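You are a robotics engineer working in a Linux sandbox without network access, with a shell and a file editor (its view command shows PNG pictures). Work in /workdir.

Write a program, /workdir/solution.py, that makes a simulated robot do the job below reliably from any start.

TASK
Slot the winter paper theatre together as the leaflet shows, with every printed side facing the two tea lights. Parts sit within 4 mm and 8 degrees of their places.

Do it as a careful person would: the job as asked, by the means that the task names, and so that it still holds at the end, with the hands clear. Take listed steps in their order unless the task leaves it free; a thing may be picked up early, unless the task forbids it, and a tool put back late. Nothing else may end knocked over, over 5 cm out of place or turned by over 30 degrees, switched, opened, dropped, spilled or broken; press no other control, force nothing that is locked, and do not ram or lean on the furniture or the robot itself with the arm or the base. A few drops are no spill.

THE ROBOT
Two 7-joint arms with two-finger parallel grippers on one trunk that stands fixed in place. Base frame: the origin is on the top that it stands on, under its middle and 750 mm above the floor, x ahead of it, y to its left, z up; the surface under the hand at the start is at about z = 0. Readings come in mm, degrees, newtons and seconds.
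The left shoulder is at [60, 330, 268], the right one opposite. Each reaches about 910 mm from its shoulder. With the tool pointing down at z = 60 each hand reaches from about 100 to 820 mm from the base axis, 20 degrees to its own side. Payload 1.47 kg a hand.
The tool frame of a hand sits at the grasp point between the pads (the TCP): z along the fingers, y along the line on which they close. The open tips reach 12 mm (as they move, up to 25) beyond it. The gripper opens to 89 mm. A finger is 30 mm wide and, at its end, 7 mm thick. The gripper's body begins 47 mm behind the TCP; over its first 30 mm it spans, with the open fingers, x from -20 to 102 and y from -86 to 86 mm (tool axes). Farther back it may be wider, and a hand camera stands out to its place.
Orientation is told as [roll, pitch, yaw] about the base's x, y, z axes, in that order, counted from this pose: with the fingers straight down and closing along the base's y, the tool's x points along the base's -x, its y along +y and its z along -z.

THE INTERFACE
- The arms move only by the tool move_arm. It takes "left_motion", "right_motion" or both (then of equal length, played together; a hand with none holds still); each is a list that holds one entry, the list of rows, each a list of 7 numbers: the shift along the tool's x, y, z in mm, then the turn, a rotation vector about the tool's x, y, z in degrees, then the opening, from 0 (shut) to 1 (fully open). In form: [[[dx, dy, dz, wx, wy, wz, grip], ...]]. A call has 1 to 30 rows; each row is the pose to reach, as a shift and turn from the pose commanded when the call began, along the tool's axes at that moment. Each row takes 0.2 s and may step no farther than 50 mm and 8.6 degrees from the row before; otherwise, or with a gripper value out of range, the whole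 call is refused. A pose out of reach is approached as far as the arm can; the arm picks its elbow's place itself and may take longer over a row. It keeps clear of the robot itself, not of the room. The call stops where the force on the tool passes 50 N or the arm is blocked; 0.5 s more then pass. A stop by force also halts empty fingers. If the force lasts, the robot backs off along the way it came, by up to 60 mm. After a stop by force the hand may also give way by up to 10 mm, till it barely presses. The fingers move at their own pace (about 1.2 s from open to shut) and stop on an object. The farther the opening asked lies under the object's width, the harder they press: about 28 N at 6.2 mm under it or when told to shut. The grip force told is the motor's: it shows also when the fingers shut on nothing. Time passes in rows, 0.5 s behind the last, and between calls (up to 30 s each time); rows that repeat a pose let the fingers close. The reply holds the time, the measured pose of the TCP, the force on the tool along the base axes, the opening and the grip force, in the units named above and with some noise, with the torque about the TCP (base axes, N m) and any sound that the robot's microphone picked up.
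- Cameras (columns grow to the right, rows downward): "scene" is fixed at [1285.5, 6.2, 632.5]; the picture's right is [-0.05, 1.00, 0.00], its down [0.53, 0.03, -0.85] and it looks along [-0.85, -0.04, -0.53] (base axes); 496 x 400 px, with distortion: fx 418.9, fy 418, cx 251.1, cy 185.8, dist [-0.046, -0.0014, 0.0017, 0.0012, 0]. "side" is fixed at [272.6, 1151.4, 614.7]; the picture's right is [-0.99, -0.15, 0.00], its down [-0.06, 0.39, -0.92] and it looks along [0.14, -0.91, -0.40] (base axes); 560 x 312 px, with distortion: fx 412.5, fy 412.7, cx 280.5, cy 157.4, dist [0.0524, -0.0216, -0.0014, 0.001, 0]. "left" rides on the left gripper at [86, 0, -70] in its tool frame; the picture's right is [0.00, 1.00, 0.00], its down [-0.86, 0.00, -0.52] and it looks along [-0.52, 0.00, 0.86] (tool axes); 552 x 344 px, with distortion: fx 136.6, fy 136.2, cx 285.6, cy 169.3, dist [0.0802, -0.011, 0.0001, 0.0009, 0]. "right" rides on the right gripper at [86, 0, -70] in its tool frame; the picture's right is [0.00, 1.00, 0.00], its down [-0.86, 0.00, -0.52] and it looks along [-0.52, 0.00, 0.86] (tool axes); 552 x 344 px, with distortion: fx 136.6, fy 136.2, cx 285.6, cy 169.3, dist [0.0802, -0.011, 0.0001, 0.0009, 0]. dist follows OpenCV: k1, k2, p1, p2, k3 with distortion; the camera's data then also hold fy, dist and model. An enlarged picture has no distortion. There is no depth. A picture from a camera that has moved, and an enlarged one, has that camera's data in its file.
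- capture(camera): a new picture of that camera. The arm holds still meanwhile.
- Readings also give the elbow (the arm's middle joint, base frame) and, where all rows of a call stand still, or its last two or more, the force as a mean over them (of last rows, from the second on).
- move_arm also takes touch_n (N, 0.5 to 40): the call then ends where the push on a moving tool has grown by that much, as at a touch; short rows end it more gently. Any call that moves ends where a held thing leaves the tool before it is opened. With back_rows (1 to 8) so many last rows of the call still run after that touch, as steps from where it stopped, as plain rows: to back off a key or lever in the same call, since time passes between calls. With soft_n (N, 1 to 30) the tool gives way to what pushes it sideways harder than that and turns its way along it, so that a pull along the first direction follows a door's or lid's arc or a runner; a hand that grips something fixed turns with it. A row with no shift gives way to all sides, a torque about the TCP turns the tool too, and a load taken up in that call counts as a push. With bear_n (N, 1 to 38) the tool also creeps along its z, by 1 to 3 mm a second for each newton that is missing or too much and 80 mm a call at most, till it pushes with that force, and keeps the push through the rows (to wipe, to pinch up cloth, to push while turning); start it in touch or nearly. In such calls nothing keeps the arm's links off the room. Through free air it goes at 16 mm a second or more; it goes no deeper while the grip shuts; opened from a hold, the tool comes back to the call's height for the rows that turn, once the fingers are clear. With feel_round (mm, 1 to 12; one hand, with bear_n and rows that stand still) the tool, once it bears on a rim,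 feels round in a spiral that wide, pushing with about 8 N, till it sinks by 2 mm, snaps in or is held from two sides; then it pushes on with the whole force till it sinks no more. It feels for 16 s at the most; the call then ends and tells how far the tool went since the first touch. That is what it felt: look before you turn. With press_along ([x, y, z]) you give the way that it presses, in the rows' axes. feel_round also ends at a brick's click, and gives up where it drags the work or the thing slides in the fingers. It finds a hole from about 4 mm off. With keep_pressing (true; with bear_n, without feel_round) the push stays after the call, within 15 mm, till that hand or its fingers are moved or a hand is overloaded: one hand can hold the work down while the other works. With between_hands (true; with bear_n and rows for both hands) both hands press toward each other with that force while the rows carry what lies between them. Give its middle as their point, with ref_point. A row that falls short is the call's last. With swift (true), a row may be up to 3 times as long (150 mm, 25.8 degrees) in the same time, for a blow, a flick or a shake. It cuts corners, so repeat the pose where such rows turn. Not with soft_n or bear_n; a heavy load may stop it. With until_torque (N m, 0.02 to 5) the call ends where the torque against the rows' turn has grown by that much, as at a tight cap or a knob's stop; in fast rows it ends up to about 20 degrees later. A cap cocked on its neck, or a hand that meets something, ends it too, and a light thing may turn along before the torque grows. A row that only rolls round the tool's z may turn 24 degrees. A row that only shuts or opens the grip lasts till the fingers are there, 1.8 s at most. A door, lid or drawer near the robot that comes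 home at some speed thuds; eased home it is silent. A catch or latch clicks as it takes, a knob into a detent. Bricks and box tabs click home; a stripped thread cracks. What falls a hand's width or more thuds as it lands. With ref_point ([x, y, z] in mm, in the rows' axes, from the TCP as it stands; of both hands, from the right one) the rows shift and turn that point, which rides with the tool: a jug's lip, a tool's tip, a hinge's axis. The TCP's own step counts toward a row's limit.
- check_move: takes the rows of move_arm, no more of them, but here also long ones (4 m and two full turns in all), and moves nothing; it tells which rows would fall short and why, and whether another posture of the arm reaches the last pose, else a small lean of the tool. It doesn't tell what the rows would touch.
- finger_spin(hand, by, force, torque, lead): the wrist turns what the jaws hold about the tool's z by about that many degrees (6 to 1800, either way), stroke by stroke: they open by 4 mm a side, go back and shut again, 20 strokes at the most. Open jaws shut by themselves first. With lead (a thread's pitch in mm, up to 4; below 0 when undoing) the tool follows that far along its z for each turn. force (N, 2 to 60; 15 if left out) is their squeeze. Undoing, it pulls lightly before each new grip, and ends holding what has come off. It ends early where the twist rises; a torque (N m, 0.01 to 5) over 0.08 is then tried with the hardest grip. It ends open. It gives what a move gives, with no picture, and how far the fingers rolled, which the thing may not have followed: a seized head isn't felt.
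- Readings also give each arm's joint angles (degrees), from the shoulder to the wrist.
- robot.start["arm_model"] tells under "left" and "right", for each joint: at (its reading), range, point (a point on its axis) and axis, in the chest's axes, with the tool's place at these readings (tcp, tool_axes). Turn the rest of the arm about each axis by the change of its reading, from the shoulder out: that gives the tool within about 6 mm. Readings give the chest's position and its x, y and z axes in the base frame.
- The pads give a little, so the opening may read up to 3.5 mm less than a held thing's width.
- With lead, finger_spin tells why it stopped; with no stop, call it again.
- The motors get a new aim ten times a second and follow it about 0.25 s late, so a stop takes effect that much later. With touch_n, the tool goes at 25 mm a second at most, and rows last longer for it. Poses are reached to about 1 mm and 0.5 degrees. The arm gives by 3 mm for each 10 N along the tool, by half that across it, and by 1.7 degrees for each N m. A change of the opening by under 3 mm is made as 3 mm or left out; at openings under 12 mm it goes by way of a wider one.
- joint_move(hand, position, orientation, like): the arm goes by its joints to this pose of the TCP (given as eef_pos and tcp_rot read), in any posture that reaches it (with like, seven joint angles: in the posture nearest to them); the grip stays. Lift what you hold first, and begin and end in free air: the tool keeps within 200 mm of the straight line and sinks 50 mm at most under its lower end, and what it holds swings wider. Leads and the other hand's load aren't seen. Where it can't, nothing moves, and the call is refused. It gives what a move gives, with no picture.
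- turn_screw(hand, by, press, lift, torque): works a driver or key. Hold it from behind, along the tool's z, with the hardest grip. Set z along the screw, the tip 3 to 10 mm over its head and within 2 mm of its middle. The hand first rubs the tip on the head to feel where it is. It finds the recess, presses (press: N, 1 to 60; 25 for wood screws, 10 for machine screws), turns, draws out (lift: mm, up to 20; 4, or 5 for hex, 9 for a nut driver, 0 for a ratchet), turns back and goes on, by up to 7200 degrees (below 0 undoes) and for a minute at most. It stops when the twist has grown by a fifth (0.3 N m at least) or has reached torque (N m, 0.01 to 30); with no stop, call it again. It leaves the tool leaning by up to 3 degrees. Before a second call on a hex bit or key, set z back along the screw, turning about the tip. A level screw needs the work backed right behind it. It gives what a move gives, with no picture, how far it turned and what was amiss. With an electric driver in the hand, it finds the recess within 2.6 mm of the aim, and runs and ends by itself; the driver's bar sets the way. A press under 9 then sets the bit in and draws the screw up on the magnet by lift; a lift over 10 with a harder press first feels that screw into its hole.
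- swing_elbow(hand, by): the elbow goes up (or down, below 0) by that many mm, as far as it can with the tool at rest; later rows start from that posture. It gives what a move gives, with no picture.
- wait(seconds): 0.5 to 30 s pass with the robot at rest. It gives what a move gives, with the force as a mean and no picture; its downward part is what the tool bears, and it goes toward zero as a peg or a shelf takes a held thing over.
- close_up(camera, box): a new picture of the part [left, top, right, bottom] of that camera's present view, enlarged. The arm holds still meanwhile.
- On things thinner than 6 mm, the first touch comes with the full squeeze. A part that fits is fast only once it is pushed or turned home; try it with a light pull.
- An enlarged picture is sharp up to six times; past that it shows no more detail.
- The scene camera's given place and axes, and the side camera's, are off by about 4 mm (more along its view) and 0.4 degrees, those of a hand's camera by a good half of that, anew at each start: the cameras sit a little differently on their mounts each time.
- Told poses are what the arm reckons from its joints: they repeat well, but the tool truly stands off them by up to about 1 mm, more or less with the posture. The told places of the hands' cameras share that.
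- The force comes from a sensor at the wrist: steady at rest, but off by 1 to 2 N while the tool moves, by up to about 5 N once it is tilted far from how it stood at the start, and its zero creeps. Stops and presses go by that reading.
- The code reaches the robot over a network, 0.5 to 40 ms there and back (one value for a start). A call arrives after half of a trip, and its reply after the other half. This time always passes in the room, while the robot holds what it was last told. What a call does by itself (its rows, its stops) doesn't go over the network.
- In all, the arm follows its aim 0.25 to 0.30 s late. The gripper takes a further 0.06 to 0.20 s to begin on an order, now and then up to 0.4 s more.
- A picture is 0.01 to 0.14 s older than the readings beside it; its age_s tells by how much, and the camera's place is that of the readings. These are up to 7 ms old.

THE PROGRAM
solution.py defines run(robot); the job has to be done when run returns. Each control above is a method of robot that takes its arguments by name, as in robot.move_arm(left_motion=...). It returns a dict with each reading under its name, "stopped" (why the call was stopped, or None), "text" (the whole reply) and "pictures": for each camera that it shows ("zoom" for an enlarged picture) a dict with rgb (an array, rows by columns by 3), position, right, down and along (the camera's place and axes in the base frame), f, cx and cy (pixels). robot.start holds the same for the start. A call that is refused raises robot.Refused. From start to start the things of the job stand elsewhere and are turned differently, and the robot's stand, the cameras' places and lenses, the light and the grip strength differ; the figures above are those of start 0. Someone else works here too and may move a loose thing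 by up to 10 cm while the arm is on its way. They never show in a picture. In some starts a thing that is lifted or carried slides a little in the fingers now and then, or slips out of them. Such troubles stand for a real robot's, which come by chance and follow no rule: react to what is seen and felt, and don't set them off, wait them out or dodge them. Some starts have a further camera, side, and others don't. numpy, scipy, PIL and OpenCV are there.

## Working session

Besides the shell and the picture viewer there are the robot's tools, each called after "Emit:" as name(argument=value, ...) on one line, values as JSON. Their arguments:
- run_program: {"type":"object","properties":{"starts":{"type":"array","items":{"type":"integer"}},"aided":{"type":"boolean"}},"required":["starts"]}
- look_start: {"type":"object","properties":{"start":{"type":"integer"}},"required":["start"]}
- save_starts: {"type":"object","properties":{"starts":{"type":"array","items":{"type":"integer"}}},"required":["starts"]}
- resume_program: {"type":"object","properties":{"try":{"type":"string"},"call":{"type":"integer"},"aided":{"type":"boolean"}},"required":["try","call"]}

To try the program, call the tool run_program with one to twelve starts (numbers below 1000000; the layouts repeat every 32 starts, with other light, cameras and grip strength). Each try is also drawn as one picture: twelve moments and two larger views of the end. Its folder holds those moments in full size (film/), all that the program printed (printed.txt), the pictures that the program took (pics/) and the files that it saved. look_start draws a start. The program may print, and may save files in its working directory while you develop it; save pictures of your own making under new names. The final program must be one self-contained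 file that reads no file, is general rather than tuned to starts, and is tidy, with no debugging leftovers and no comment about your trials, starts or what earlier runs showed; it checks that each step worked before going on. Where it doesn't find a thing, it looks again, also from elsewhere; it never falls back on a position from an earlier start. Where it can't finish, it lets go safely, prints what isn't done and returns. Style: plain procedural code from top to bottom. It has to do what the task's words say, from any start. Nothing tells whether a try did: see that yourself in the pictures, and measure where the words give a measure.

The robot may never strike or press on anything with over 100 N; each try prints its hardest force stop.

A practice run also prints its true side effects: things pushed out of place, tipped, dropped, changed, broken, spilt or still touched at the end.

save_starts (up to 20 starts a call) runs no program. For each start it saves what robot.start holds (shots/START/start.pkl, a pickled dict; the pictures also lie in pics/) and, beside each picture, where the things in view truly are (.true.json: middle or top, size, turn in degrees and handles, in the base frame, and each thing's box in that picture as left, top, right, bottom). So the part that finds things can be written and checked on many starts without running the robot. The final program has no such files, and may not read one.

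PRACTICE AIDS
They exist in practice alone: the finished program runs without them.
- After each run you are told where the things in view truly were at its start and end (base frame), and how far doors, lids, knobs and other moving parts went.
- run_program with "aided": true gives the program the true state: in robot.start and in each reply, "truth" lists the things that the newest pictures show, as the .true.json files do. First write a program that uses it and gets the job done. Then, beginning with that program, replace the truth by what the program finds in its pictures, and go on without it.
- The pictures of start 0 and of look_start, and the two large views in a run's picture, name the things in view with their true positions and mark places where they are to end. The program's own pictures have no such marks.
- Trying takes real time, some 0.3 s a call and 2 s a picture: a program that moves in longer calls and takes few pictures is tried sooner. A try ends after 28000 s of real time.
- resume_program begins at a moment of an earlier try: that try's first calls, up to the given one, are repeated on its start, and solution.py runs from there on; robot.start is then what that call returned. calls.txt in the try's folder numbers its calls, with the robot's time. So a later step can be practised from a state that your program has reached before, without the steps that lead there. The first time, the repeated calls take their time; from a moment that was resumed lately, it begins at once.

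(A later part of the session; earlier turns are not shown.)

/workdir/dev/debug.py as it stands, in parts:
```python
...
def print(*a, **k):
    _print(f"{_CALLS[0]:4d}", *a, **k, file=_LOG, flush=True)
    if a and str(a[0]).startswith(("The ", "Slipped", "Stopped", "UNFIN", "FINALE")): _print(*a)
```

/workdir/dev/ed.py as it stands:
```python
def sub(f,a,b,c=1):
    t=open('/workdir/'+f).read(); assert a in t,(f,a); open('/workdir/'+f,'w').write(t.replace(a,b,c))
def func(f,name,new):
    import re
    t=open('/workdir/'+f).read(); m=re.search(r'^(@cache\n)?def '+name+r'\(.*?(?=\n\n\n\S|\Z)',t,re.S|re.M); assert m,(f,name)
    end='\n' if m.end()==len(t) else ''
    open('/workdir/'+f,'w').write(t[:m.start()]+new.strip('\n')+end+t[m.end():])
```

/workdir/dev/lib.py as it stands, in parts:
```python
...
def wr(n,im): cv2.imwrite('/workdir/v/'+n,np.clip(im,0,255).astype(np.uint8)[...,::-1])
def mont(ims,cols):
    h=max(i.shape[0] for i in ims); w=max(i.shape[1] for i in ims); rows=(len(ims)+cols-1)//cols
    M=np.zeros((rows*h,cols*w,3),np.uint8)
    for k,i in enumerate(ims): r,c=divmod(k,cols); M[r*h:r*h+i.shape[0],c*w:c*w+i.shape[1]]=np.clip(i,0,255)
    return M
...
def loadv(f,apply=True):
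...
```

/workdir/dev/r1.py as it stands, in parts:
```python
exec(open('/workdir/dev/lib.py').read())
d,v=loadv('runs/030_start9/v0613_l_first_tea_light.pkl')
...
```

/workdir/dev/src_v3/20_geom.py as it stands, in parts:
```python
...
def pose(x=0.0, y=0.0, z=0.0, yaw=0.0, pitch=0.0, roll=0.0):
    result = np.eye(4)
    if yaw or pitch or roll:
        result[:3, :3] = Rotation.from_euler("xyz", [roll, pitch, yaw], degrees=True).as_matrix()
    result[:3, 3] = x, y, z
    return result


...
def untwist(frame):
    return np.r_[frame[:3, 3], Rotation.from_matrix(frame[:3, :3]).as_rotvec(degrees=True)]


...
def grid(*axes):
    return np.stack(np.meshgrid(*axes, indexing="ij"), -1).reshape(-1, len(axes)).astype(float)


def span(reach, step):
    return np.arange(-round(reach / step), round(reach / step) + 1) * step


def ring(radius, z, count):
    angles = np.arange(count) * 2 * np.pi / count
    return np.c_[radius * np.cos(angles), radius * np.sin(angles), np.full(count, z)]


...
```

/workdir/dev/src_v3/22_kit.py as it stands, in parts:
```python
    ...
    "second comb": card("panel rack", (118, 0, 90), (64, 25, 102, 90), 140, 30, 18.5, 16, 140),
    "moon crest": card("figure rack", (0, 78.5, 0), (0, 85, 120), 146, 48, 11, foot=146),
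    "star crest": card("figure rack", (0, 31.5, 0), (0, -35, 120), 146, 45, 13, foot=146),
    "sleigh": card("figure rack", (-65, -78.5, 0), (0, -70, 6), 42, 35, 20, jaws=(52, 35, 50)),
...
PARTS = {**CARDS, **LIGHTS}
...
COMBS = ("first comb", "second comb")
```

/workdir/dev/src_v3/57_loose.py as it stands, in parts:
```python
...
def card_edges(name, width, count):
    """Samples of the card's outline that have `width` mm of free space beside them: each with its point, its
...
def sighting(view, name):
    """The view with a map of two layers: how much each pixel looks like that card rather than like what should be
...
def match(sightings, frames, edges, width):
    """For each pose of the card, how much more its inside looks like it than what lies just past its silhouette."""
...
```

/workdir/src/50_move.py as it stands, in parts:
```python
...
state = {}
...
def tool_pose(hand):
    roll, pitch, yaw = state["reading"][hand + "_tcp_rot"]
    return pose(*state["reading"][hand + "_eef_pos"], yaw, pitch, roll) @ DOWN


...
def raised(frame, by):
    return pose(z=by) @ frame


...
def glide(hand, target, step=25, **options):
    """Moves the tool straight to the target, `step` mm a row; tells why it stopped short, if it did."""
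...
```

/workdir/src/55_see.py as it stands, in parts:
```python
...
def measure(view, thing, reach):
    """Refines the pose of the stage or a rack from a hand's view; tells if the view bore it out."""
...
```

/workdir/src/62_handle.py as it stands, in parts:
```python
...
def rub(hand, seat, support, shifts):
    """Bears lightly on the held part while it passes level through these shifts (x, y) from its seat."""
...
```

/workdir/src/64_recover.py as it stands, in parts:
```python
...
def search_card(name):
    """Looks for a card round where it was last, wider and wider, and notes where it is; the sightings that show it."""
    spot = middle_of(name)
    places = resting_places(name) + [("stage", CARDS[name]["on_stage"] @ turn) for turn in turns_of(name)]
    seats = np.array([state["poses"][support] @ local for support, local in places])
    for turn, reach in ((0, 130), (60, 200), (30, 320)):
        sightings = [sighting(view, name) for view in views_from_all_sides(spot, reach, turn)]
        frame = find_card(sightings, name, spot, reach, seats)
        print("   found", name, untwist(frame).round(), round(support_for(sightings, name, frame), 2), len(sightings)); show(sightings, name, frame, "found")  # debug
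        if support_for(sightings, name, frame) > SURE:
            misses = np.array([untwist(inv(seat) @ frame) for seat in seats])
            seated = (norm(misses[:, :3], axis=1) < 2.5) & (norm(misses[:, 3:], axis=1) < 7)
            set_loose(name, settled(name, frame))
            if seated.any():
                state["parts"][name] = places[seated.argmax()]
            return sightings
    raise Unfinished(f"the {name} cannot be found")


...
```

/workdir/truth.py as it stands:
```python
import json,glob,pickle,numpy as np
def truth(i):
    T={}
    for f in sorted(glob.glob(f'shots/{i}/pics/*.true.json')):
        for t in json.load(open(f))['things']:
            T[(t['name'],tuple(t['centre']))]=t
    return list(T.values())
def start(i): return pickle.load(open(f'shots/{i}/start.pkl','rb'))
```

```bash
cd /workdir && cat > dev/n1.py <<'E'
exec(open('/workdir/dev/lib.py').read())
import builtins
def lean_in(view, verbose=False):
    shifts = span(6, 0.25); total=0; each={}
    for name in (*COMBS, "moon crest", "star crest"):
        frames = np.array([state["poses"]["stage"] @ pose(x, y) @ PARTS[name]["on_stage"] for y, x in grid(shifts, span(1,1))])
        s = match([sighting(view, name)], frames, card_edges(name, 1.5, 150), 1.5).reshape(len(shifts),-1).max(1)
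        each[name]=(float(shifts[s.argmax()]),round(float(s.max()),2)); total=total+s
    return shifts[total.argmax()], round(float(total.max()),2), each
ims=[]
for run in sorted(glob.glob('/workdir/runs/03[06]_*')):
    n=0
    for f in sorted(glob.glob(run+'/v*_m_stage.pkl')):
        d=pickle.load(open(f,'rb'))
        if d['state']['parts']['star crest'][0]!='stage': continue
        d,v=loadv(f)
        p=print; print=lambda *a,**k:None
        ok=measure(v,'stage',6); print=p
        T=d['truth']; s=[t for t in T if 'stage' in t['name']][0]; Ri=state['poses']['stage'][:2,:2].T
        tr=[round(float((Ri@(np.array(t['centre'][:2])-s['centre'][:2]))[1]-25),1) for t in T if 'comb' in t['name']]
        print(run[-11:],f[-17:-12],ok,tr,*lean_in(v)); n+=1
        if n==1: ims.append(v['rgb'])
        if n==2: break
wr('a.png',mont(ims[:6],3))
E
python dev/n1.py
```

```text
/030_start1 v0961 True [-278.7, 1.3] 0.0 0.81 {'first comb': (0.75, 0.15), 'second comb': (5.5, -0.05), 'moon crest': (-6.0, 0.0), 'star crest': (0.0, 0.74)}
/030_start1 v0964 True [-278.6, 1.4] -6.0 0.0 {'first comb': (-6.0, 0.0), 'second comb': (-6.0, 0.0), 'moon crest': (-6.0, 0.0), 'star crest': (-6.0, 0.0)}
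/030_start2 v0442 True [0.5, -0.3] 0.75 1.13 {'first comb': (0.75, 0.15), 'second comb': (1.0, 0.23), 'moon crest': (-6.0, 0.0), 'star crest': (0.75, 0.75)}
/030_start2 v0445 True [0.5, -0.2] -6.0 0.0 {'first comb': (-6.0, 0.0), 'second comb': (-6.0, 0.0), 'moon crest': (-6.0, 0.0), 'star crest': (-6.0, 0.0)}
/030_start4 v0485 True [-0.0, -1.0] 0.5 1.12 {'first comb': (0.25, 0.16), 'second comb': (0.5, 0.21), 'moon crest': (-6.0, 0.0), 'star crest': (0.5, 0.75)}
/030_start4 v0488 True [-0.2, -0.8] -6.0 0.0 {'first comb': (-6.0, 0.0), 'second comb': (-6.0, 0.0), 'moon crest': (-6.0, 0.0), 'star crest': (-6.0, 0.0)}
/030_start5 v0560 True [0.7, -0.3] 0.5 1.11 {'first comb': (2.75, 0.15), 'second comb': (1.25, 0.22), 'moon crest': (-6.0, 0.0), 'star crest': (0.75, 0.74)}
/030_start5 v0563 True [0.7, -0.3] -6.0 0.0 {'first comb': (-6.0, 0.0), 'second comb': (-6.0, 0.0), 'moon crest': (-6.0, 0.0), 'star crest': (-6.0, 0.0)}
/030_start6 v0577 True [0.3, 0.4] 0.25 0.94 {'first comb': (3.0, 0.13), 'second comb': (0.0, 0.18), 'moon crest': (-6.0, 0.0), 'star crest': (0.5, 0.65)}
/030_start6 v0580 True [0.4, 0.3] -6.0 0.0 {'first comb': (-6.0, 0.0), 'second comb': (-6.0, 0.0), 'moon crest': (-6.0, 0.0), 'star crest': (-6.0, 0.0)}
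/030_start9 v0574 True [0.9, 0.9] 1.5 1.07 {'first comb': (2.0, 0.16), 'second comb': (3.25, 0.2), 'moon crest': (-6.0, 0.0), 'star crest': (1.25, 0.72)}
/030_start9 v0577 True [0.9, 0.9] -4.5 0.0 {'first comb': (-6.0, 0.0), 'second comb': (-4.5, 0.0), 'moon crest': (-6.0, 0.0), 'star crest': (-6.0, 0.0)}
036_start12 v0585 True [-0.4, -0.4] -0.5 1.71 {'first comb': (0.25, 0.38), 'second comb': (0.25, 0.4), 'moon crest': (0.75, 0.4), 'star crest': (-0.5, 0.65)}
036_start12 v0601 True [-0.4, -0.5] 0.0 1.14 {'first comb': (0.0, 0.15), 'second comb': (-0.5, 0.23), 'moon crest': (-6.0, 0.0), 'star crest': (0.0, 0.77)}
036_start13 v0703 True [0.3, 0.7] 1.0 1.87 {'first comb': (0.25, 0.37), 'second comb': (2.25, 0.38), 'moon crest': (0.25, 0.48), 'star crest': (0.75, 0.67)}
036_start13 v0722 True [0.2, 0.8] 1.0 1.07 {'first comb': (0.25, 0.15), 'second comb': (-0.5, 0.18), 'moon crest': (-6.0, 0.0), 'star crest': (1.0, 0.75)}
036_start16 v0536 True [-0.3, -0.7] 0.0 1.68 {'first comb': (1.5, 0.45), 'second comb': (-0.75, 0.21), 'moon crest': (1.0, 0.46), 'star crest': (0.0, 0.62)}
036_start16 v0552 True [-0.4, -0.6] 0.25 1.12 {'first comb': (2.5, 0.17), 'second comb': (0.0, 0.23), 'moon crest': (-6.0, 0.0), 'star crest': (0.5, 0.74)}
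036_start18 v0587 True [0.3, -0.3] -0.25 1.56 {'first comb': (1.0, 0.41), 'second comb': (0.5, 0.23), 'moon crest': (1.25, 0.36), 'star crest': (-0.5, 0.65)}
036_start18 v0603 True [0.3, -0.4] 0.25 1.17 {'first comb': (1.5, 0.15), 'second comb': (0.75, 0.23), 'moon crest': (-6.0, 0.0), 'star crest': (0.25, 0.79)}
036_start19 v0625 True [-0.1, 0.1] 0.5 1.52 {'first comb': (2.0, 0.36), 'second comb': (1.25, 0.2), 'moon crest': (1.0, 0.35), 'star crest': (0.25, 0.65)}
036_start19 v0646 True [-0.0, 0.0] 0.5 1.14 {'first comb': (0.75, 0.14), 'second comb': (1.5, 0.22), 'moon crest': (-6.0, 0.0), 'star crest': (0.5, 0.8)}
/036_start3 v0483 True [0.3, 0.8] 0.5 1.59 {'first comb': (1.75, 0.17), 'second comb': (2.0, 0.39), 'moon crest': (1.5, 0.5), 'star crest': (0.25, 0.6)}
/036_start3 v0533 True [0.2, 1.0] 1.0 1.0 {'first comb': (-0.5, 0.14), 'second comb': (2.75, 0.24), 'moon crest': (-6.0, 0.0), 'star crest': (1.0, 0.65)}
036_start33 v0499 True [-0.5, -0.5] -0.25 1.57 {'first comb': (0.25, 0.16), 'second comb': (1.25, 0.41), 'moon crest': (0.0, 0.42), 'star crest': (-0.25, 0.63)}
036_start33 v0521 True [-0.4, -0.5] 0.5 1.08 {'first comb': (0.75, 0.13), 'second comb': (1.75, 0.2), 'moon crest': (-6.0, 0.0), 'star crest': (0.5, 0.75)}
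036_start36 v0608 True [0.7, 0.3] 0.0 1.56 {'first comb': (0.5, 0.36), 'second comb': (1.25, 0.27), 'moon crest': (1.25, 0.42), 'star crest': (-0.25, 0.66)}
036_start36 v0627 True [0.9, 0.1] 0.25 1.08 {'first comb': (0.0, 0.13), 'second comb': (1.0, 0.19), 'moon crest': (-6.0, 0.0), 'star crest': (0.25, 0.77)}
036_start37 v0529 True [-0.7, -0.5] 0.0 1.53 {'first comb': (2.0, 0.16), 'second comb': (1.25, 0.39), 'moon crest': (1.0, 0.43), 'star crest': (0.0, 0.6)}
036_start37 v0545 True [-0.6, -0.6] 0.25 1.07 {'first comb': (0.25, 0.15), 'second comb': (-0.75, 0.22), 'moon crest': (-6.0, 0.0), 'star crest': (0.5, 0.71)}
/036_start7 v0650 True [3.3, 3.3] 3.5 1.56 {'first comb': (2.25, 0.4), 'second comb': (5.0, 0.18), 'moon crest': (3.75, 0.41), 'star crest': (3.5, 0.61)}
/036_start7 v0701 True [3.6, 3.0] 3.75 1.0 {'first comb': (1.75, 0.13), 'second comb': (2.75, 0.18), 'moon crest': (-6.0, 0.0), 'star crest': (3.75, 0.71)}
```

```bash
cd /workdir && python dev/lg.py 036_start12 036_start13 036_start16 036_start18 036_start19 | cut -c1-1100
```

```text
##### 036_start12
163 == snowman | snowman left merit 29 | deliver left stage [-40 -20] [[29]] | 176 Slipped out of the fingers: the snowman. | 198 found snowman [551 -73 5 -47 -83 130] 0.54 4 | 198 pick up snowman right 17 of 32 [0 -27 2 -80 80 62] 20 30 | close [0.5 0.4 0 0.4 0 0.2] 0.64 | shut 0.0 | 231 found snowman [540 -66 3 -37 -82 119] 0.55 4 | 231 pick up snowman left 9 of 8 [0 -27 2 -80 80 62] 20 30 | close [0 0 0 0.5 0.3 0.5] 0.56 | shut 20.1 | deliver left stage [-40 -20] [[-99]] | 249 hand over left to right [0 0 59 0 0 0] [27 25 23 22 22 22] | 251 held [-1.7 1.9 0.2 3.4 2.6 0.1] [0.24 0.17] | taken 3.3 [0.7, -0.5, 1.2] | 264 held [1 0 1.7 0 -1.2 0 ] [0.5 0.5] | deliver right stage [-40 -20] [[28]] | [near [0.8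 0.1 -1.4] yaw 0 tilt 0 ] | low 1.3
309 == hill | hill right merit 28 | deliver right stage [0 55] [[29]] | [near [1.3 0 -2.8] yaw 0 tilt 0 ] | sw 3.8 | sw 3.9 | low 3.9 | stuck | 341 held [-0.3 0 -4.5 0 0 0 ] [0.85 0.68] | deliver right stage [0 55] [[29]] | [near [1.7 0 -1.4] yaw 0 tilt 0 ] | low 2.6
358 == forest | forest right merit 29 | deliver right stage [0 25] [[29]] | [near [0 -0.2 -15.6] yaw 0 tilt 1 ] | sw 17.1 | sw 16.7 | low 16.7 | stuck | 390 held [-0.7 0 -14.2 0 0.1 0 ] [0.93 0.81] | deliver right stage [0 25] [[29]] | [near [1.1 -0.8 -1.8] yaw 0 tilt 1 ] | sw 14.3 | sw 2.0 | low 2.0
463 == first comb | first comb right merit 29 | deliver right stage [-64 25] [[29]] | [near [0.4 0.8 -0.9] yaw 0 tilt 0 ] | sw 9.2 | sw 8.8 | sw 9.0 | sw 8.7 | sw 1.3 | low 1.3
586 == sleigh | sleigh right merit 25 | deliver right stage [0 -70] [[20]] | [near [1.2 1.2 0.4] yaw 0 tilt 0 ] | sw 10.5 | sw -1.6 | low -1.6
##### 036_start13
138 == fox | fox right merit 28 | deliver right stage [26 10] [[28]] | 154 Slipped out of the fingers: the fox. | 173 found fox [598 -128 2 82 43 40] 0.69 4 | shove fox [3 50 0] right True 12 316 | touched -1.7 | shoved [1.5 18.6 -0.5] | 200 found fox [600 -119 2 80 49 47] 0.73 4 | 200 pick up fox right 6 of 4 [4 23 28 69 69 -69] 33 43 | close [0.3 0 0.3 0 -0.2 0 ] 0.86 | shut 32.8 | deliver right stage [26 10] [[-99]] | 216 hand over right to left [-5 0 62 -47 0 174] [1 1] | 218 held [-1 1 -1.1 -3.3 1.5 0 ] [0.36 0.18] | taken 3.1 [1.2, 1.1, -0.3] | 233 held [-0.9 0 0.5 0 0.5 0 ] [0.72 0.25] | deliver left stage [26 10] [[18]] | [near [0.5 -0.4 0.9] yaw 0 tilt 0 ] | low -0.8
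339 == forest | forest right merit 29 | deliver right stage [0 25] [[29]] | [near [0.1 -0.7 -3.6] yaw 0 tilt 0 ] | sw 3.8 | sw 3.4 | low 3.4 | stuck | 372 held [-0.3 0 -7.7 0 0.1 0 ] [0.9 0.75] | deliver right stage [0 25] [[29]] | [near [0 -0.2 -1 ] yaw 0 tilt 0 ] | low 0.8
443 == first comb | first comb right merit 29 | deliver right stage [-64 25] [[29]] | [near [0.4 -0.8 -0.5] yaw 0 tilt 0 ] | sw 8.3 | sw 8.2 | sw 6.5 | sw 4.1 | low 4.3 | stuck | 481 held [1.8 0 1.1 0 -3.4 0 ] [0.81 0.81] | deliver right panel rack [0 80] [[14]] | [near [0.5 0.6 -1.3] yaw 0 tilt 0 ] | low 0.3 | first comb right merit 29 | deliver right stage [-64 25] [[29]] | [near [0.3 0.1 -0.2] yaw -180 tilt 0 ] | sw -0.3 | low -0.2
559 == moon crest | moon crest right merit 28 | deliver right stage [0 85] [[29]] | 572 Slipped out of the fingers: the moon crest. | 590 found moon crest [426 34 15 45 46 84] 0.73 4 | 590 pick up moon crest left 14 of 25 [-72 17 18 0 157 -87] 13.467401108818658 23.467401108818656 | close [0.1 0.1 0 -0.2 -0.1 0.1] 0.25 | shut 3.1 | 617 found moon crest [434 34 15 1 -1 92] 0.6 4 | 617 pick up moon crest right 29 of 80 [0 0 32 0 180 0] 3 16 | close [0 -0.2 0.1 -0.9 0 0 ] 0.42 | shut 2.7 | 635 held [-0.1 0 -0.8 0 1.1 0 ] [0.51 0.29] | deliver right stage [0 85] [[3]] | [near not in truth ] | low 1.2
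651 == star crest | star crest right merit 28 | deliver right stage [0 -35] [[29]] | [near [0.2 0.1 -4.6] yaw 0 tilt 0 ] | low 4.0 | stuck | 687 held [0.2 0 -5.1 0 -0.6 0 ] [0.73 0.73] | deliver right stage [0 -35] [[28]] | [near [0.2 0 -0.1] yaw 0 tilt 1 ] | low 0.4
##### 036_start16
139 == fox | fox left merit 29 | deliver left stage [26 10] [[29]] | 155 Slipped out of the fingers: the fox. | 177 found fox [553 -97 2 -70 -71 73] 0.47 4 | shove fox [-25 25 0] left False 0 88 | touched -0.3 | shoved [-24.2 24.8 -0.3] | 208 found fox [534 -77 2 -68 -72 70] 0.52 4 | 208 pick up fox left 21 of 32 [0 -23 -4 -69 69 69] 20 30 | close [0 0 0.4 0 -0.2 0 ] 0.7 | shut 20.0 | deliver left stage [26 10] [[-99]] | 225 hand over left to right [0 0 51 0 0 180] [27 27 24 24 24 24] | 227 held [-0.6 1.4 0.4 3.5 0.6 0 ] [0.43 0.41] | taken 3.2 [-0.2, -0.1, 1.3] | 240 held [-2.2 0 -0.6 0 0.1 0 ] [0.6 0.23] | deliver right stage [26 10] [[29]] | [near [2.1 0.3 -0.9] yaw 0 tilt 0 ] | low 0.9
310 == hill | hill right merit 28 | deliver right stage [0 55] [[29]] | [near [-0.6 0.6 -0.5] yaw 0 tilt 0 ] | sw 0.1 | low 0.1
366 == icicles | icicles right merit 28 | deliver right stage [0 -5] [[29]] | [near [-0.2 0.4 -0.1] yaw 0 tilt 0 ] | sw 12.1 | sw 0.2 | low 0.2
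421 == first comb | first comb right merit 29 | deliver right stage [-64 25] [[29]] | [near [-0.2 -0.1 0 ] yaw 0 tilt 0 ] | sw 0.2 | low 0.3
##### 036_start18
156 == snowman | snowman left merit 28 | deliver left stage [-40 -20] [[28]] | [near [-0.5 0 -16.6] yaw 0 tilt 0 ] | sw 16.0 | sw 16.0 | low 16.0 | stuck | 189 held [-1.2 0 -17.2 0 -0.3 0 ] [0.65 0.65] | deliver left stage [-40 -20] [[28]] | [near [0.6 -0.6 1.3] yaw 0 tilt 0 ] | low -1.0
237 == hill | hill right merit 29 | deliver right stage [0 55] [[29]] | [near [1.5 -0.6 -7.7] yaw 0 tilt 0 ] | sw 7.7 | sw 7.6 | low 7.6 | stuck | 269 held [2.1 0 -12.8 0 -1 0 ] [0.9 0.69] | deliver right stage [0 55] [[29]] | 272 Slipped out of the fingers: the hill. | 290 found hill [500 -101 18 5 30 156] 0.3 4 | 290 pick up hill right 29 of 80 [0 0 105 0 180 0] 3 16 | close [-0.5 0.7 -0.1 0.5 0.3 0 ] 0.4 | shut 2.3 | 308 held [1.4 0 2.8 0 -0.5 0 ] [0.85 0.68] | deliver right stage [0 55] [[29]] | [near [0.4 0.4 -1.7] yaw 0 tilt 0 ] | low 2.8
377 == curtain | curtain right merit 29 | 388 Slipped out of the fingers: the curtain. | 401 found curtain [556 -407 5 -3 -3 95] 0.25 4 | curtain right merit 29 | 422 held [0 0 0.9 0 0 0 ] [0.9 0.9] | deliver right stage [0 -35] [[29]] | [near [1 -0.2 -1.1] yaw 0 tilt 0 ] | low 1.5
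441 == first comb | first comb right merit 29 | deliver right stage [-64 25] [[29]] | [near [-0.3 -0.2 -0.3] yaw 0 tilt 0 ] | sw 5.8 | sw 4.3 | low 4.4 | stuck | 477 held [-1.2 0 -2.9 0 3.1 0 ] [0.8 0.79] | deliver right stage [-64 25] [[28]] | [near [0.2 -0.2 -1.7] yaw 0 tilt 0 ] | sw 5.8 | sw 5.7 | sw 5.8 | sw 5.9 | sw 5.9 | sw 5.9 | sw 5.8 | sw 4.4 | low 2.1
##### 036_start19
165 == snowman | snowman right merit 28 | deliver right stage [-40 -20] [[28]] | 178 Slipped out of the fingers: the snowman. | 195 found snowman [593 98 7 63 77 78] 0.87 4 | 195 pick up snowman left 21 of 32 [0 23 -4 69 -69 69] 20 30 | close [-0.2 0 -0.4 0 -0.1 0 ] 0.87 | shut 20.0 | deliver left stage [-40 -20] [[-99]] | 209 Slipped out of the fingers: the snowman. | 223 found snowman [554 136 18 91 44 23] 0.75 4 | 223 pick up snowman left 16 of 32 [0 23 19 69 -69 69] 24 34 | close [-1.3 2 -0.2 1.2 0.5 0.9] 0.78 | shut 24.0 | deliver left stage [-40 -20] [[-99]] | 240 hand over left to right [0 0 71 0 0 0] [21 16 15 14 14 9] | 242 held [0.1 1.1 -0.1 1.4 -0.2 0 ] [0.44 0.44] | taken 3.2 [-0.3, -1.4, 0.5] | 257 held [-1.4 0 -0.3 0 0.8 0 ] [0.52 0.52] | deliver right stage [-40 -20] [[28]] | [near [0.4 0.2 0.7] yaw 0 tilt 0 ] | low 0.2
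302 == hill | hill right merit 28 | deliver right stage [0 55] [[29]] | [near [0.1 0 -3.7] yaw 0 tilt 0 ] | sw 3.8 | sw 4.0 | low 4.0 | stuck | 334 held [-1.1 0 -2.7 0 0.2 0 ] [0.83 0.65] | deliver right stage [0 55] [[29]] | [near [0.6 -0.2 -4.7] yaw 0 tilt 0 ] | sw 4.6 | sw 4.3 | low 4.3
380 == icicles | icicles right merit 28 | deliver right stage [0 -5] [[29]] | [near [0.5 0.2 -13.5] yaw 0 tilt 1 ] | sw 14.1 | sw 13.9 | low 13.9 | stuck | 412 held [-0.7 0 -13.2 0 0.3 0 ] [0.65 0.51] | deliver right stage [0 -5] [[28]] | [near [0.3 -0.4 0.1] yaw 0 tilt 0 ] | sw 10.7 | sw 0.3 | low 0.3
431 == curtain | curtain right merit 28 | deliver right stage [0 -35] [[29]] | [near [1.1 -0.2 -0.7] yaw 0 tilt 2 ] | sw 2.8 | low 2.8
459 == first comb | first comb right merit 29 | deliver right stage [-64 25] [[29]] | [near [-0.5 -0.1 -0.4] yaw 0 tilt 0 ] | sw 8.4 | sw 6.4 | sw 4.0 | low 4.4 | stuck | 496 held [0.4 0 -1.4 0 -3.6 0 ] [0.76 0.76] | deliver right stage [-64 25] [[27]] | [near [0 -0.4 -0.9] yaw 0 tilt 0 ] | low 0.5
542 == moon crest | moon crest right merit 28 | deliver right stage [0 85] [[28]] | [near not in truth ] | sw 9.3 | sw 9.1 | sw 9.2 | sw 9.1 | sw 9.1 | sw 9.0 | sw 9.1 | sw 9.2 | sw 9.2 | sw 9.1 | low 9.1 | stuck | 584 held [-1.2 0 -8.5 0 -0.1 0 ] [0.64 0.37] | deliver right stage [0 85] [[28]] | [near not in truth ] | low 0.8
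626 == sleigh | sleigh left merit 27 | deliver left stage [0 -70] [[19]] | [near [-0.4 0.3 -0.6] yaw 0 tilt 0 ] | low 0.2
659 == first tea light | first tea light left merit 28 | deliver left stage [-62 -70] [[22]] | [near [-0.4 0.6 -0.3] yaw 155 tilt 0 ] | low -0.2
689 == second tea light | second tea light left merit 28 | deliver left stage [62 -70] [[22]] | [near [0 -0.1 0.3] yaw 109 tilt 0 ] | low 0.1 | The theatre is put together.
```

```bash
cd /workdir && python dev/lg.py 036_start3 036_start33 036_start36 036_start37 | cut -c1-1100; grep -h FINALE runs/036_*/log.txt | cut -c1-120
```

```text
##### 036_start3
120 == deer | deer left merit 29 | deliver left stage [-16 40] [[28]] | [near [0.1 0.3 0.4] yaw 0 tilt 0 ] | sw -0.2 | low -0.2
334 == first comb | first comb right merit 29 | deliver right stage [-64 25] [[29]] | [near [-2 0.7 0.5] yaw 0 tilt 0 ] | sw 7.5 | sw 7.3 | sw 7.5 | sw 7.3 | sw 7.1 | sw 7.1 | sw 7.3 | sw 7.0 | sw 7.0 | sw 7.0 | low 6.8 | stuck | 382 held [-1.1 0 0.2 0 -0.2 0 ] [0.73 0.74] | deliver right stage [-64 25] [[29]] | [near [-0.1 0.6 0.5] yaw 0 tilt 0 ] | low -0.1
484 == sleigh | sleigh left merit 4 | deliver left figure rack [0 78.5] [[5]] | [near [-0.3 -0.6 -0.2] yaw 0 tilt 1 ] | low -0.3 | sleigh right merit 9 | deliver right stage [0 -70] [[14]] | [near [1 0.7 0 ] yaw 1 tilt 0 ] | low 0.4
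546 == first tea light | first tea light left merit 17 | deliver left stage [-62 -70] [[12]] | [near [0.8 0.4 -0.3] yaw -168 tilt 0 ] | sw 0.4 | low 0.4
579 == second tea light | second tea light left merit 26 | deliver left stage [62 -70] [[19]] | [near [0.3 1.1 -0.8] yaw -46 tilt 0 ] | sw 0.8 | low 0.8 | The theatre is put together.
##### 036_start33
312 == first comb | first comb right merit 29 | deliver right stage [-64 25] [[29]] | [near [-0.4 -1 -0.7] yaw 0 tilt 0 ] | sw 8.4 | sw 8.0 | sw 8.3 | sw 7.9 | sw 8.1 | sw 7.7 | sw 8.0 | sw 7.6 | sw 7.9 | sw 7.3 | low 6.2 | stuck | 360 held [0.2 0 -0.7 0 -1 0 ] [0.8 0.8] | deliver right stage [-64 25] [[28]] | [near [-0.3 -1.2 0.4] yaw 0 tilt 0 ] | sw 4.2 | low 3.5
383 == second comb | second comb right merit 28 | deliver right stage [64 25] [[28]] | [near [-0.8 -0.3 -0.5] yaw 0 tilt 0 ] | sw 6.3 | sw 6.7 | sw 5.8 | sw 6.1 | sw 5.6 | sw 5.2 | sw 4.7 | low 4.6 | stuck | 424 held [1.2 0 -1.1 0 -2.8 0 ] [0.81 0.81] | deliver right stage [64 25] [[28]] | [near [-0.9 -1.2 1.2] yaw 0 tilt 0 ] | low -0.3
561 == second tea light | second tea light left merit 14 | deliver left figure rack [-35 -23.5] [[11]] | [near [-0.2 -0.1 -0.6] yaw 46 tilt 0 ] | low -0.2 | second tea light right merit 28 | deliver right stage [62 -70] [[22]] | [near [-1.1 0 -0.4] yaw 146 tilt 0 ] | low -0.0 | The theatre is put together.
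##### 036_start36
139 == fox | fox right merit 28 | deliver right stage [26 10] [[28]] | [near [-1.2 -0.4 0.4] yaw 0 tilt 0 ] | sw -0.1 | low -0.1
326 == first comb | first comb right merit 29 | 336 Slipped out of the fingers: the first comb. | 349 found first comb [529 -390 30 -130 -6 3] 0.47 4 | shove first comb [-49 8 0] right False 0 54 | 367 found first comb [527 -367 10 50 3 5] 0.48 4 | shove first comb [-49 8 0] right False 0 124 | 385 found first comb [528 -367 10 49 2 5] 0.49 4 | shove first comb [-49 8 0] right False 0 122 | 403 found first comb [529 -390 45 -8 179 12] 0.48 4 | 403 pick up first comb right 20 of 80 [-14 0 -10 0 30 0] 3 16 | close [-0.5 0.6 0.8 2.7 -0.3 -0.1] 0.73 | shut 3.1 | 423 held [2.5 0 11.3 0 -0.8 0 ] [0.71 0.76] | deliver right stage [-64 25] [[18]] | [near [1.1 0.3 -1.9] yaw 0 tilt 0 ] | sw 9.5 | sw 8.7 | sw 7.0 | sw 6.4 | sw 5.4 | sw 5.4 | sw 5.3 | sw 5.4 | sw 5.2 | sw 5.3 | low 5.3 | stuck | 454 held [2.3 0 1 0 -5.2 0 ] [0.85 0.85] | deliver right stage [-64 25] [[20]] | [near [1.2 0.4 -1 ] yaw 0 tilt 0 ] | sw 8.9 | sw 2.6 | low 1.2
474 == second comb | second comb right merit 29 | 485 Slipped out of the fingers: the second comb. | 498 found second comb [531 -425 46 -8 179 8] 0.51 4 | 498 pick up second comb right 20 of 80 [-14 0 -10 0 30 0] 3 16 | close [0.6 0.6 0.3 1.2 0 0.1] 0.71 | shut 2.8 | 518 held [1.6 0 13.7 0 -2.6 0 ] [0.71 0.75] | deliver right stage [64 25] [[17]] | [near [0 0.2 -2.3] yaw 0 tilt 3 ] | low 1.6
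562 == star crest | star crest right merit 28 | deliver right stage [0 -35] [[29]] | [near [-0.8 -0.7 -4.1] yaw 0 tilt 0 ] | low 3.8 | stuck | 592 held [-0.2 0 -2.7 0 -0.2 0 ] [0.75 0.74] | deliver right stage [0 -35] [[28]] | [near [-0.7 -0.4 -3.5] yaw 0 tilt 0 ] | low 3.6
##### 036_start37
139 == fox | fox right merit 29 | deliver right stage [26 10] [[29]] | [near [-0.1 0.1 -0.1] yaw 0 tilt 0 ] | sw -0.0 | low -0.0
167 == snowman | snowman right merit 26 | 178 Slipped out of the fingers: the snowman. | 194 found snowman [571 152 7 0 -1 92] 0.27 4 | 194 pick up snowman left 29 of 80 [0 0 49 180 0 0] 3 16 | close [0 1 0 0.7 -0.1 -2.8] 0.44 | shut 3.2 | 213 held [-0.8 0 -1.9 0 0.1 0 ] [0.39 0.39] | deliver left figure rack [-35 -23.5] [[14]] | [near [0 0.5 -0.3] yaw 0 tilt 1 ] | low -0.1 | snowman right merit 29 | 252 held [0.3 0 -0.6 0 0.1 0 ] [0.48 0.48] | deliver right stage [-40 -20] [[28]] | [near [-0.7 0.8 -0.4] yaw 0 tilt 0 ] | low -0.6
351 == icicles | icicles right merit 29 | deliver right stage [0 -5] [[29]] | [near [-1 0.4 -0.7] yaw 0 tilt 0 ] | sw 13.0 | sw 1.0 | low 1.0
406 == first comb | first comb right merit 29 | deliver right stage [-64 25] [[29]] | [near [-0.7 0.1 -3 ] yaw 0 tilt 0 ] | sw 10.5 | sw 7.8 | sw 2.4 | low 2.5
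 677 FINALE t 1180.5 calls 677 seen 15 worst 1.1 odd {} []
 800 FINALE t 1416.8 calls 800 seen 15 worst 1.3 odd {} []
 624 FINALE t 1040.5 calls 624 seen 15 worst 0.9 odd {} []
 672 FINALE t 1209.7 calls 672 seen 15 worst 1.7 odd {} []
 723 FINALE t 1322.3 calls 723 seen 15 worst 1.1 odd {} []
 615 FINALE t 1098.0 calls 615 seen 15 worst 0.9 odd {} []
 628 FINALE t 1057.7 calls 628 seen 15 worst 1.2 odd {} []
 702 FINALE t 1349.9 calls 702 seen 15 worst 1.1 odd {} []
 615 FINALE t 1014.9 calls 615 seen 15 worst 1.4 odd {} []
 781 FINALE t 1511.7 calls 781 seen 15 worst 3.7 odd {'night sky': ([1.1, 2.3, 0.0], 2, 0.0), 'forest': ([0.9, 2.5, 0.0]
```

```bash
cd /workdir && grep -n -i -E 'lean|nudge' dev/src_v1/6*.py dev/src_v2/6*.py | cut -c1-210 | head -40; grep -h 'leans' runs/02[3-8]_*/log.txt | cut -c1-150 | tail -30
```

```text
dev/src_v1/60_job.py:13:    tea lights belong so close to the curtain that the hand leans away from it, with the jaws closing along it."""
dev/src_v1/60_job.py:209:    tell(hand, name, "placed"); leans()  # debug
dev/src_v1/60_job.py:213:def lean_back(name):
dev/src_v1/60_job.py:242:                lean_back(panel)
dev/src_v2/60_plan.py:11:def lean_of(grasp):
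dev/src_v2/60_plan.py:12:    """The angle by which the tool leans from the part's upright."""
dev/src_v2/60_plan.py:18:    and the tea lights belong so close to the curtain that the hand leans away from it, with the jaws along it."""
dev/src_v2/62_handle.py:81:    """The shifts (x, y) from its place at which a part is tried, one after the other. The panels lean back in the
dev/src_v2/62_handle.py:118:    tell(hand, name, "placed"); leans()  # debug
dev/src_v2/62_handle.py:134:def lean_back(name):
dev/src_v2/64_recover.py:7:    frame, the tools leaning toward each other; tells which pose it is, or None."""
dev/src_v2/64_recover.py:85:    rooms, leans = room_beside(grasps, inv(held), grip_width(giver)), np.array([lean_of(grasp) for grasp in grasps])
dev/src_v2/64_recover.py:87:    usable = np.flatnonzero((rooms > 0) & (leans < 35))
dev/src_v2/64_recover.py:88:    scores = best_carry(name, [taker], grasps[usable], (costs + leans / 3)[usable], rooms[None, usable, None])[1][0] if len(usable) else [0]
dev/src_v2/64_recover.py:90:        usable = np.flatnonzero((rooms > 0) & (leans < 125))
dev/src_v2/64_recover.py:149:    ways = [(grasp, 3, opening, cost + min(lean_of(grasp), 45) / 8 + (opening < 16) * 3)
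dev/src_v2/64_recover.py:205:    options = [(merit + (12 if lean_of(way[0]) < 35 else max(room_above(name, *way[:2]), -4) / 2), hand, way)
dev/src_v2/66_job.py:9:        place, merit = best_carry(name, [hand], [inv(held)], np.array([lean_of(inv(held)) / 3]),
dev/src_v2/66_job.py:45:                    lean_back(each)
 443    leans nights:-1.2/2 hill:-2.3/3 forest:-2.0/2 icicle:0.0/0 curtai:2.6/3 firstc:-5.8/180
 445    leans nights:0.1/1 hill:2.1/3 forest:0.2/0 icicle:0.0/0 curtai:2.6/3 firstc:3.6/180
 471    leans nights:1.0/1 hill:-0.1/0 forest:0.2/0 icicle:0.0/0 curtai:2.6/3 firstc:5.0/180
 473    leans nights:-2.1/3 hill:-2.3/3 forest:0.2/0 icicle:0.0/0 curtai:1.7/2 firstc:-5.8/180
 475    leans nights:1.0/1 hill:2.1/3 forest:0.2/0 icicle:0.0/0 curtai:2.6/3 firstc:4.1/180
 477    leans nights:-1.2/2 hill:-2.3/3 forest:0.2/0 icicle:0.0/0 curtai:2.6/3 firstc:-5.0/180
 479    leans nights:1.0/0 hill:2.1/2 forest:0.2/0 icicle:0.0/0 curtai:2.6/3 firstc:4.1/180
 488    leans nights:0.1/0 hill:0.5/1 forest:-0.6/0 icicle:-0.8/0 curtai:1.7/3 firstc:3.3/179
 490    leans nights:-2.1/2 hill:-3.1/4 forest:-0.6/0 icicle:-0.8/0 curtai:1.7/3 firstc:-5.3/179
 492    leans nights:0.1/0 hill:1.8/2 forest:1.6/2 icicle:1.9/3 curtai:1.7/3 firstc:3.3/179
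 494    leans nights:-2.9/3 hill:-3.1/4 forest:-2.0/1 icicle:-1.7/2 curtai:-1.9/1 firstc:-7.5/179
 496    leans nights:2.1/3 hill:1.8/2 forest:2.2/3 icicle:1.9/3 curtai:0.9/2 firstc:3.3/179
 505    leans nights:0.1/1 hill:1.8/3 forest:2.2/3 icicle:-0.3/0 curtai:-0.5/0 firstc:3.3/180
 507    leans nights:-2.1/2 hill:-3.1/3 forest:2.2/3 icicle:-0.3/0 curtai:-0.5/0 firstc:-6.1/180
 509    leans nights:0.7/1 hill:2.7/3 forest:2.2/3 icicle:-0.3/0 curtai:-0.5/0 firstc:4.2/180
 511    leans nights:-2.1/2 hill:-3.1/3 forest:2.2/3 icicle:-0.3/0 curtai:-0.5/0 firstc:-6.7/180
 513    leans nights:0.7/1 hill:2.7/3 forest:2.2/3 icicle:-0.3/0 curtai:-0.5/0 firstc:4.2/180
 575    leans nights:2.9/3 hill:2.7/3 forest:3.0/3 icicle:2.8/3 curtai:3.1/3 firstc:5.3/0
 581    leans nights:-0.7/0 hill:-0.4/0 forest:-0.6/0 icicle:-0.3/0 curtai:-0.5/0 firstc:0.4/0
 610    leans nights:2.9/3 hill:2.7/3 forest:2.5/3 icicle:2.8/3 curtai:2.6/3 firstc:4.2/0 second:5.7/0
 612    leans nights:-2.9/3 hill:-3.1/3 forest:-3.4/3 icicle:-3.6/3 curtai:-3.3/3 firstc:-6.6/0 second:-5.1/0
 614    leans nights:2.4/3 hill:2.7/2 forest:2.5/2 icicle:2.2/2 curtai:2.6/2 firstc:4.2/0 second:4.3/0
 616    leans nights:-3.5/3 hill:-3.1/3 forest:-3.4/3 icicle:-3.6/3 curtai:-3.3/3 firstc:-6.6/0 second:-5.1/0
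 618    leans nights:2.4/3 hill:2.1/2 forest:2.5/2 icicle:2.2/2 curtai:2.0/2 firstc:4.2/0 second:4.3/0
 645    leans nights:-0.7/0 hill:-0.1/0 forest:-0.3/0 icicle:0.0/0 curtai:-0.2/0 firstc:-0.8/0 second:0.7/0
 672    leans nights:-0.7/0 hill:-0.1/0 forest:-0.3/0 icicle:0.0/0 curtai:-0.2/0 firstc:-0.8/0 second:-0.1/0
 703    leans nights:0.1/0 hill:-0.1/0 forest:-0.3/0 icicle:0.0/0 curtai:-0.2/0 firstc:-0.2/0 second:-0.1/0 starcr:0.3/0
 859    leans nights:-0.7/0 hill:-0.1/0 forest:-0.3/0 icicle:0.0/0 curtai:-0.2/0 firstc:-0.3/0 second:-0.0/0 starcr:0.3/0
1017    leans nights:0.1/0 hill:-0.1/0 forest:-0.3/0 icicle:0.0/0 curtai:-0.2/0 firstc:-0.9/0 second:-0.0/0 starcr:0.3/0
1234    leans nights:0.1/0 hill:-0.1/0 forest:-0.3/0 icicle:0.0/0 curtai:-0.2/0 firstc:-0.3/0 second:-0.0/0 starcr:0.3/0
```

```bash
cd /workdir && sed -n 76,150p dev/src_v2/62_handle.py | cut -c1-170; sed -n 36,50p dev/src_v2/66_job.py; grep -h 'leans' runs/02[3-6]_*/log.txt runs/013*/printed.txt 2>/dev/null| grep curtai | grep -v firstc | cut -c1-150 | tail -30
```

```text
    print("   lowered", untwist(inv(seat) @ tool_pose(hand)).round(1), "short", round((tool_pose(hand) - seat)[2, 3], 1), state["reading"][hand + "_wrist_force"])  # debu
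    return (tool_pose(hand) - seat)[2, 3]


def trial_shifts(name, support):
    """The shifts (x, y) from its place at which a part is tried, one after the other. The panels lean back in the
    play of their slots, so the first comb takes them there."""
    if support == "stage" and name == COMBS[0]:
        return (0, 5), (2, 5), (-2, 5)
    if support == "stage" and PARTS[name]["on_stage"][2, 3] > 100:
        return (0, 0), (0, 3), (0, -3), (2, 0), (-2, 0), (0, 5), (0, -5)
    return (0, 0), (0, 1.8), (0, -1.8), (2.5, 0), (-2.5, 0)


def put(name, support, local, shifts, allowed):
    """Sets the held part into that place, and lets go if it sinks to within `allowed` of its seat; tells if so."""
    (hand, held), above = state["parts"][name], PARTS[name]["sink"] + 5
    rise = rise_over(support, state["poses"][support] @ local)
    rooms = rooms_at(name, (support, local), [hand], [inv(held)])[0, 0]
    local = local @ turns_of(name)[rooms.argmax()]
    if rooms.max() <= -3 or not approach(hand, support, pose(*shifts[0]) @ local @ inv(held), rise, above):
        return False
    tell(hand, name, "near")  # debug
    for shift in shifts:
        seat = state["poses"][support] @ pose(*shift) @ local @ inv(held)
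        if shift != shifts[0]:
            glide(hand, raised(seat, above), 2.5, touch_n=4)
        if lower(hand, seat) < allowed:
            break
        tell(hand, name, "stuck")  # debug
        lift(hand, max(above - (tool_pose(hand) - seat)[2, 3], 3))
    else:
        lift(hand, rise - above)
        return False
    backward = state["poses"][support][:3, 1]
    if local[2, 3] > 100 and shift[1]:
        glide(hand, pose(*backward * -shift[1]) @ tool_pose(hand), 1)
    state["parts"][name] = (support, local)
    set_grip(hand, grip_width(hand) + 11)
    if support == "stage" and name in PANELS:
        glide(hand, pose(*backward * 10) @ tool_pose(hand), 1)
    lift(hand, rise)
    tell(hand, name, "placed"); leans()  # debug
    if not in_place(hand, name):
        note_lost(name)
    return True


def in_place(hand, name):
    """Whether the part shows where it has been put."""
    if name in LIGHTS:
        state["poses"][name] = part_pose(name)
        return still_there(hand, name, 0) and norm((state["poses"][name] - part_pose(name))[:2, 3]) < 3
    sightings = [sighting(look(camera, surroundings(name)), name) for camera in (hand, "scene")]
    print("   in place", name, [round(support_for([each], name, part_pose(name)), 2) for each in sightings])  # debug
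    return True


def lean_back(name):
    """Tips a standing panel to the back of its slot's play."""
    _, hand, grasp, _ = plan(name)
    rise = rise_over("stage", part_pose(name))
    set_grip(hand, 22)
    if approach(hand, "stage", state["parts"][name][1] @ raised(grasp, 10), rise, 14):
        if not glide(hand, raised(part_pose(name) @ grasp, 10), 2, touch_n=4):
            set_grip(hand, 14)
            glide(hand, pose(*state["poses"]["stage"][:3, 1] * 10.5) @ tool_pose(hand), 1)
        lift(hand, rise - 10)
    for step in range(16):
        support = state["parts"][name][0]
        try:
            if support == "stage":
                return
            if support in HANDS:
                deliver(name, tried)
            elif support != "nowhere":
                for each in PANELS if step and name == COMBS[0] else []:
                    lean_back(each)
                take(name)
            elif name in CARDS:
                sightings = search_card(name)
                if state["parts"][name][0] == name:
                    pick_up(name, sightings, tried)
 984    leans nights:2.3/3 hill:2.8/3 forest:2.3/3 icicle:2.4/3 curtai:2.8/3
 578    leans nights:2.1/3 hill:2.3/3 forest:2.6/3 icicle:2.2/2 curtai:2.4/3
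 642    leans nights:2.1/3 hill:2.3/3 forest:2.6/3 icicle:2.2/2 curtai:2.4/3
 771    leans nights:2.0/3 hill:-0.5/0 forest:-0.2/0 icicle:-2.1/3 curtai:1.7/3
 904    leans nights:0.7/0 hill:3.1/3 forest:2.6/3 icicle:-2.1/3 curtai:3.1/3
1035    leans nights:-0.0/0 hill:2.3/3 forest:1.2/2 icicle:-2.1/2 curtai:-0.4/0
   leans nights:2.2/3 hill:-0.9/0 forest:1.8/3 icicle:1.9/3 curtai:2.3/3
   leans nights:1.7/3 hill:2.4/3 forest:2.2/3 icicle:1.9/3 curtai:1.8/3
   leans nights:2.5/3 hill:2.2/3 forest:2.1/3 icicle:2.0/3 curtai:2.8/3
   leans nights:2.8/3 hill:3.1/3 forest:2.6/3 icicle:2.2/3 curtai:2.4/3
```

```bash
cd /workdir && cp -r src dev/src_v4 && cat > /tmp/e.py <<'E'
exec(open('/workdir/dev/ed.py').read())
func('src/62_handle.py','lower','''
def lower(hand, seat, support, on_top):
    """Lowers the held part toward its seat; how far short of it it stays. Where it catches, the hand rubs it round in
    small loops. A part that goes on top is swayed first, which tips the panels in the play of their slots till the
    notches meet, and is then brought to the middle."""
    def short():
        return (tool_pose(hand) - seat)[2, 3]

    centre, sways = [(0, 0)], [[(0, -PLAY)], [(0, PLAY)]] * 2
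    loops = [np.r_[ring(radius, 0, 8)[[*range(8), 0], :2], centre] for radius in (1.5, 3)]
    aside = (inv(state["poses"][support]) @ (tool_pose(hand) - seat))[1, 3].round() * on_top
    if glide(hand, backward(raised(seat, -5), aside), 1, touch_n=3.5) and short() > 1.5:
        rub(hand, seat, support, [(0, aside)])
        print("   bore", round(short(), 1))  # debug
    for shifts in sways + loops + sways if on_top else loops:
        if short() > 3:
            rub(hand, seat, support, shifts)
            print("   swayed", round(short(), 1))  # debug
    if on_top and norm((tool_pose(hand) - seat)[:2, 3]) > 2.5:
        rub(hand, seat, support, centre)
    print("   lowered", untwist(inv(seat) @ tool_pose(hand)).round(1), "short", round(short(), 1), state["reading"][hand + "_wrist_force"])  # debug
    return short()
''')
E
grep -n "def tell" -A8 dev/debug.py | head -3
```

```text
20:def tell(hand, name, tag):
21-    if "truth" not in state["robot"].start and not _TRUTH: return
22-    F = part_pose(name); h = 35 if name in LIGHTS else CARDS[name]["height"]; c = at(F, [0, 0, h / 2])
```

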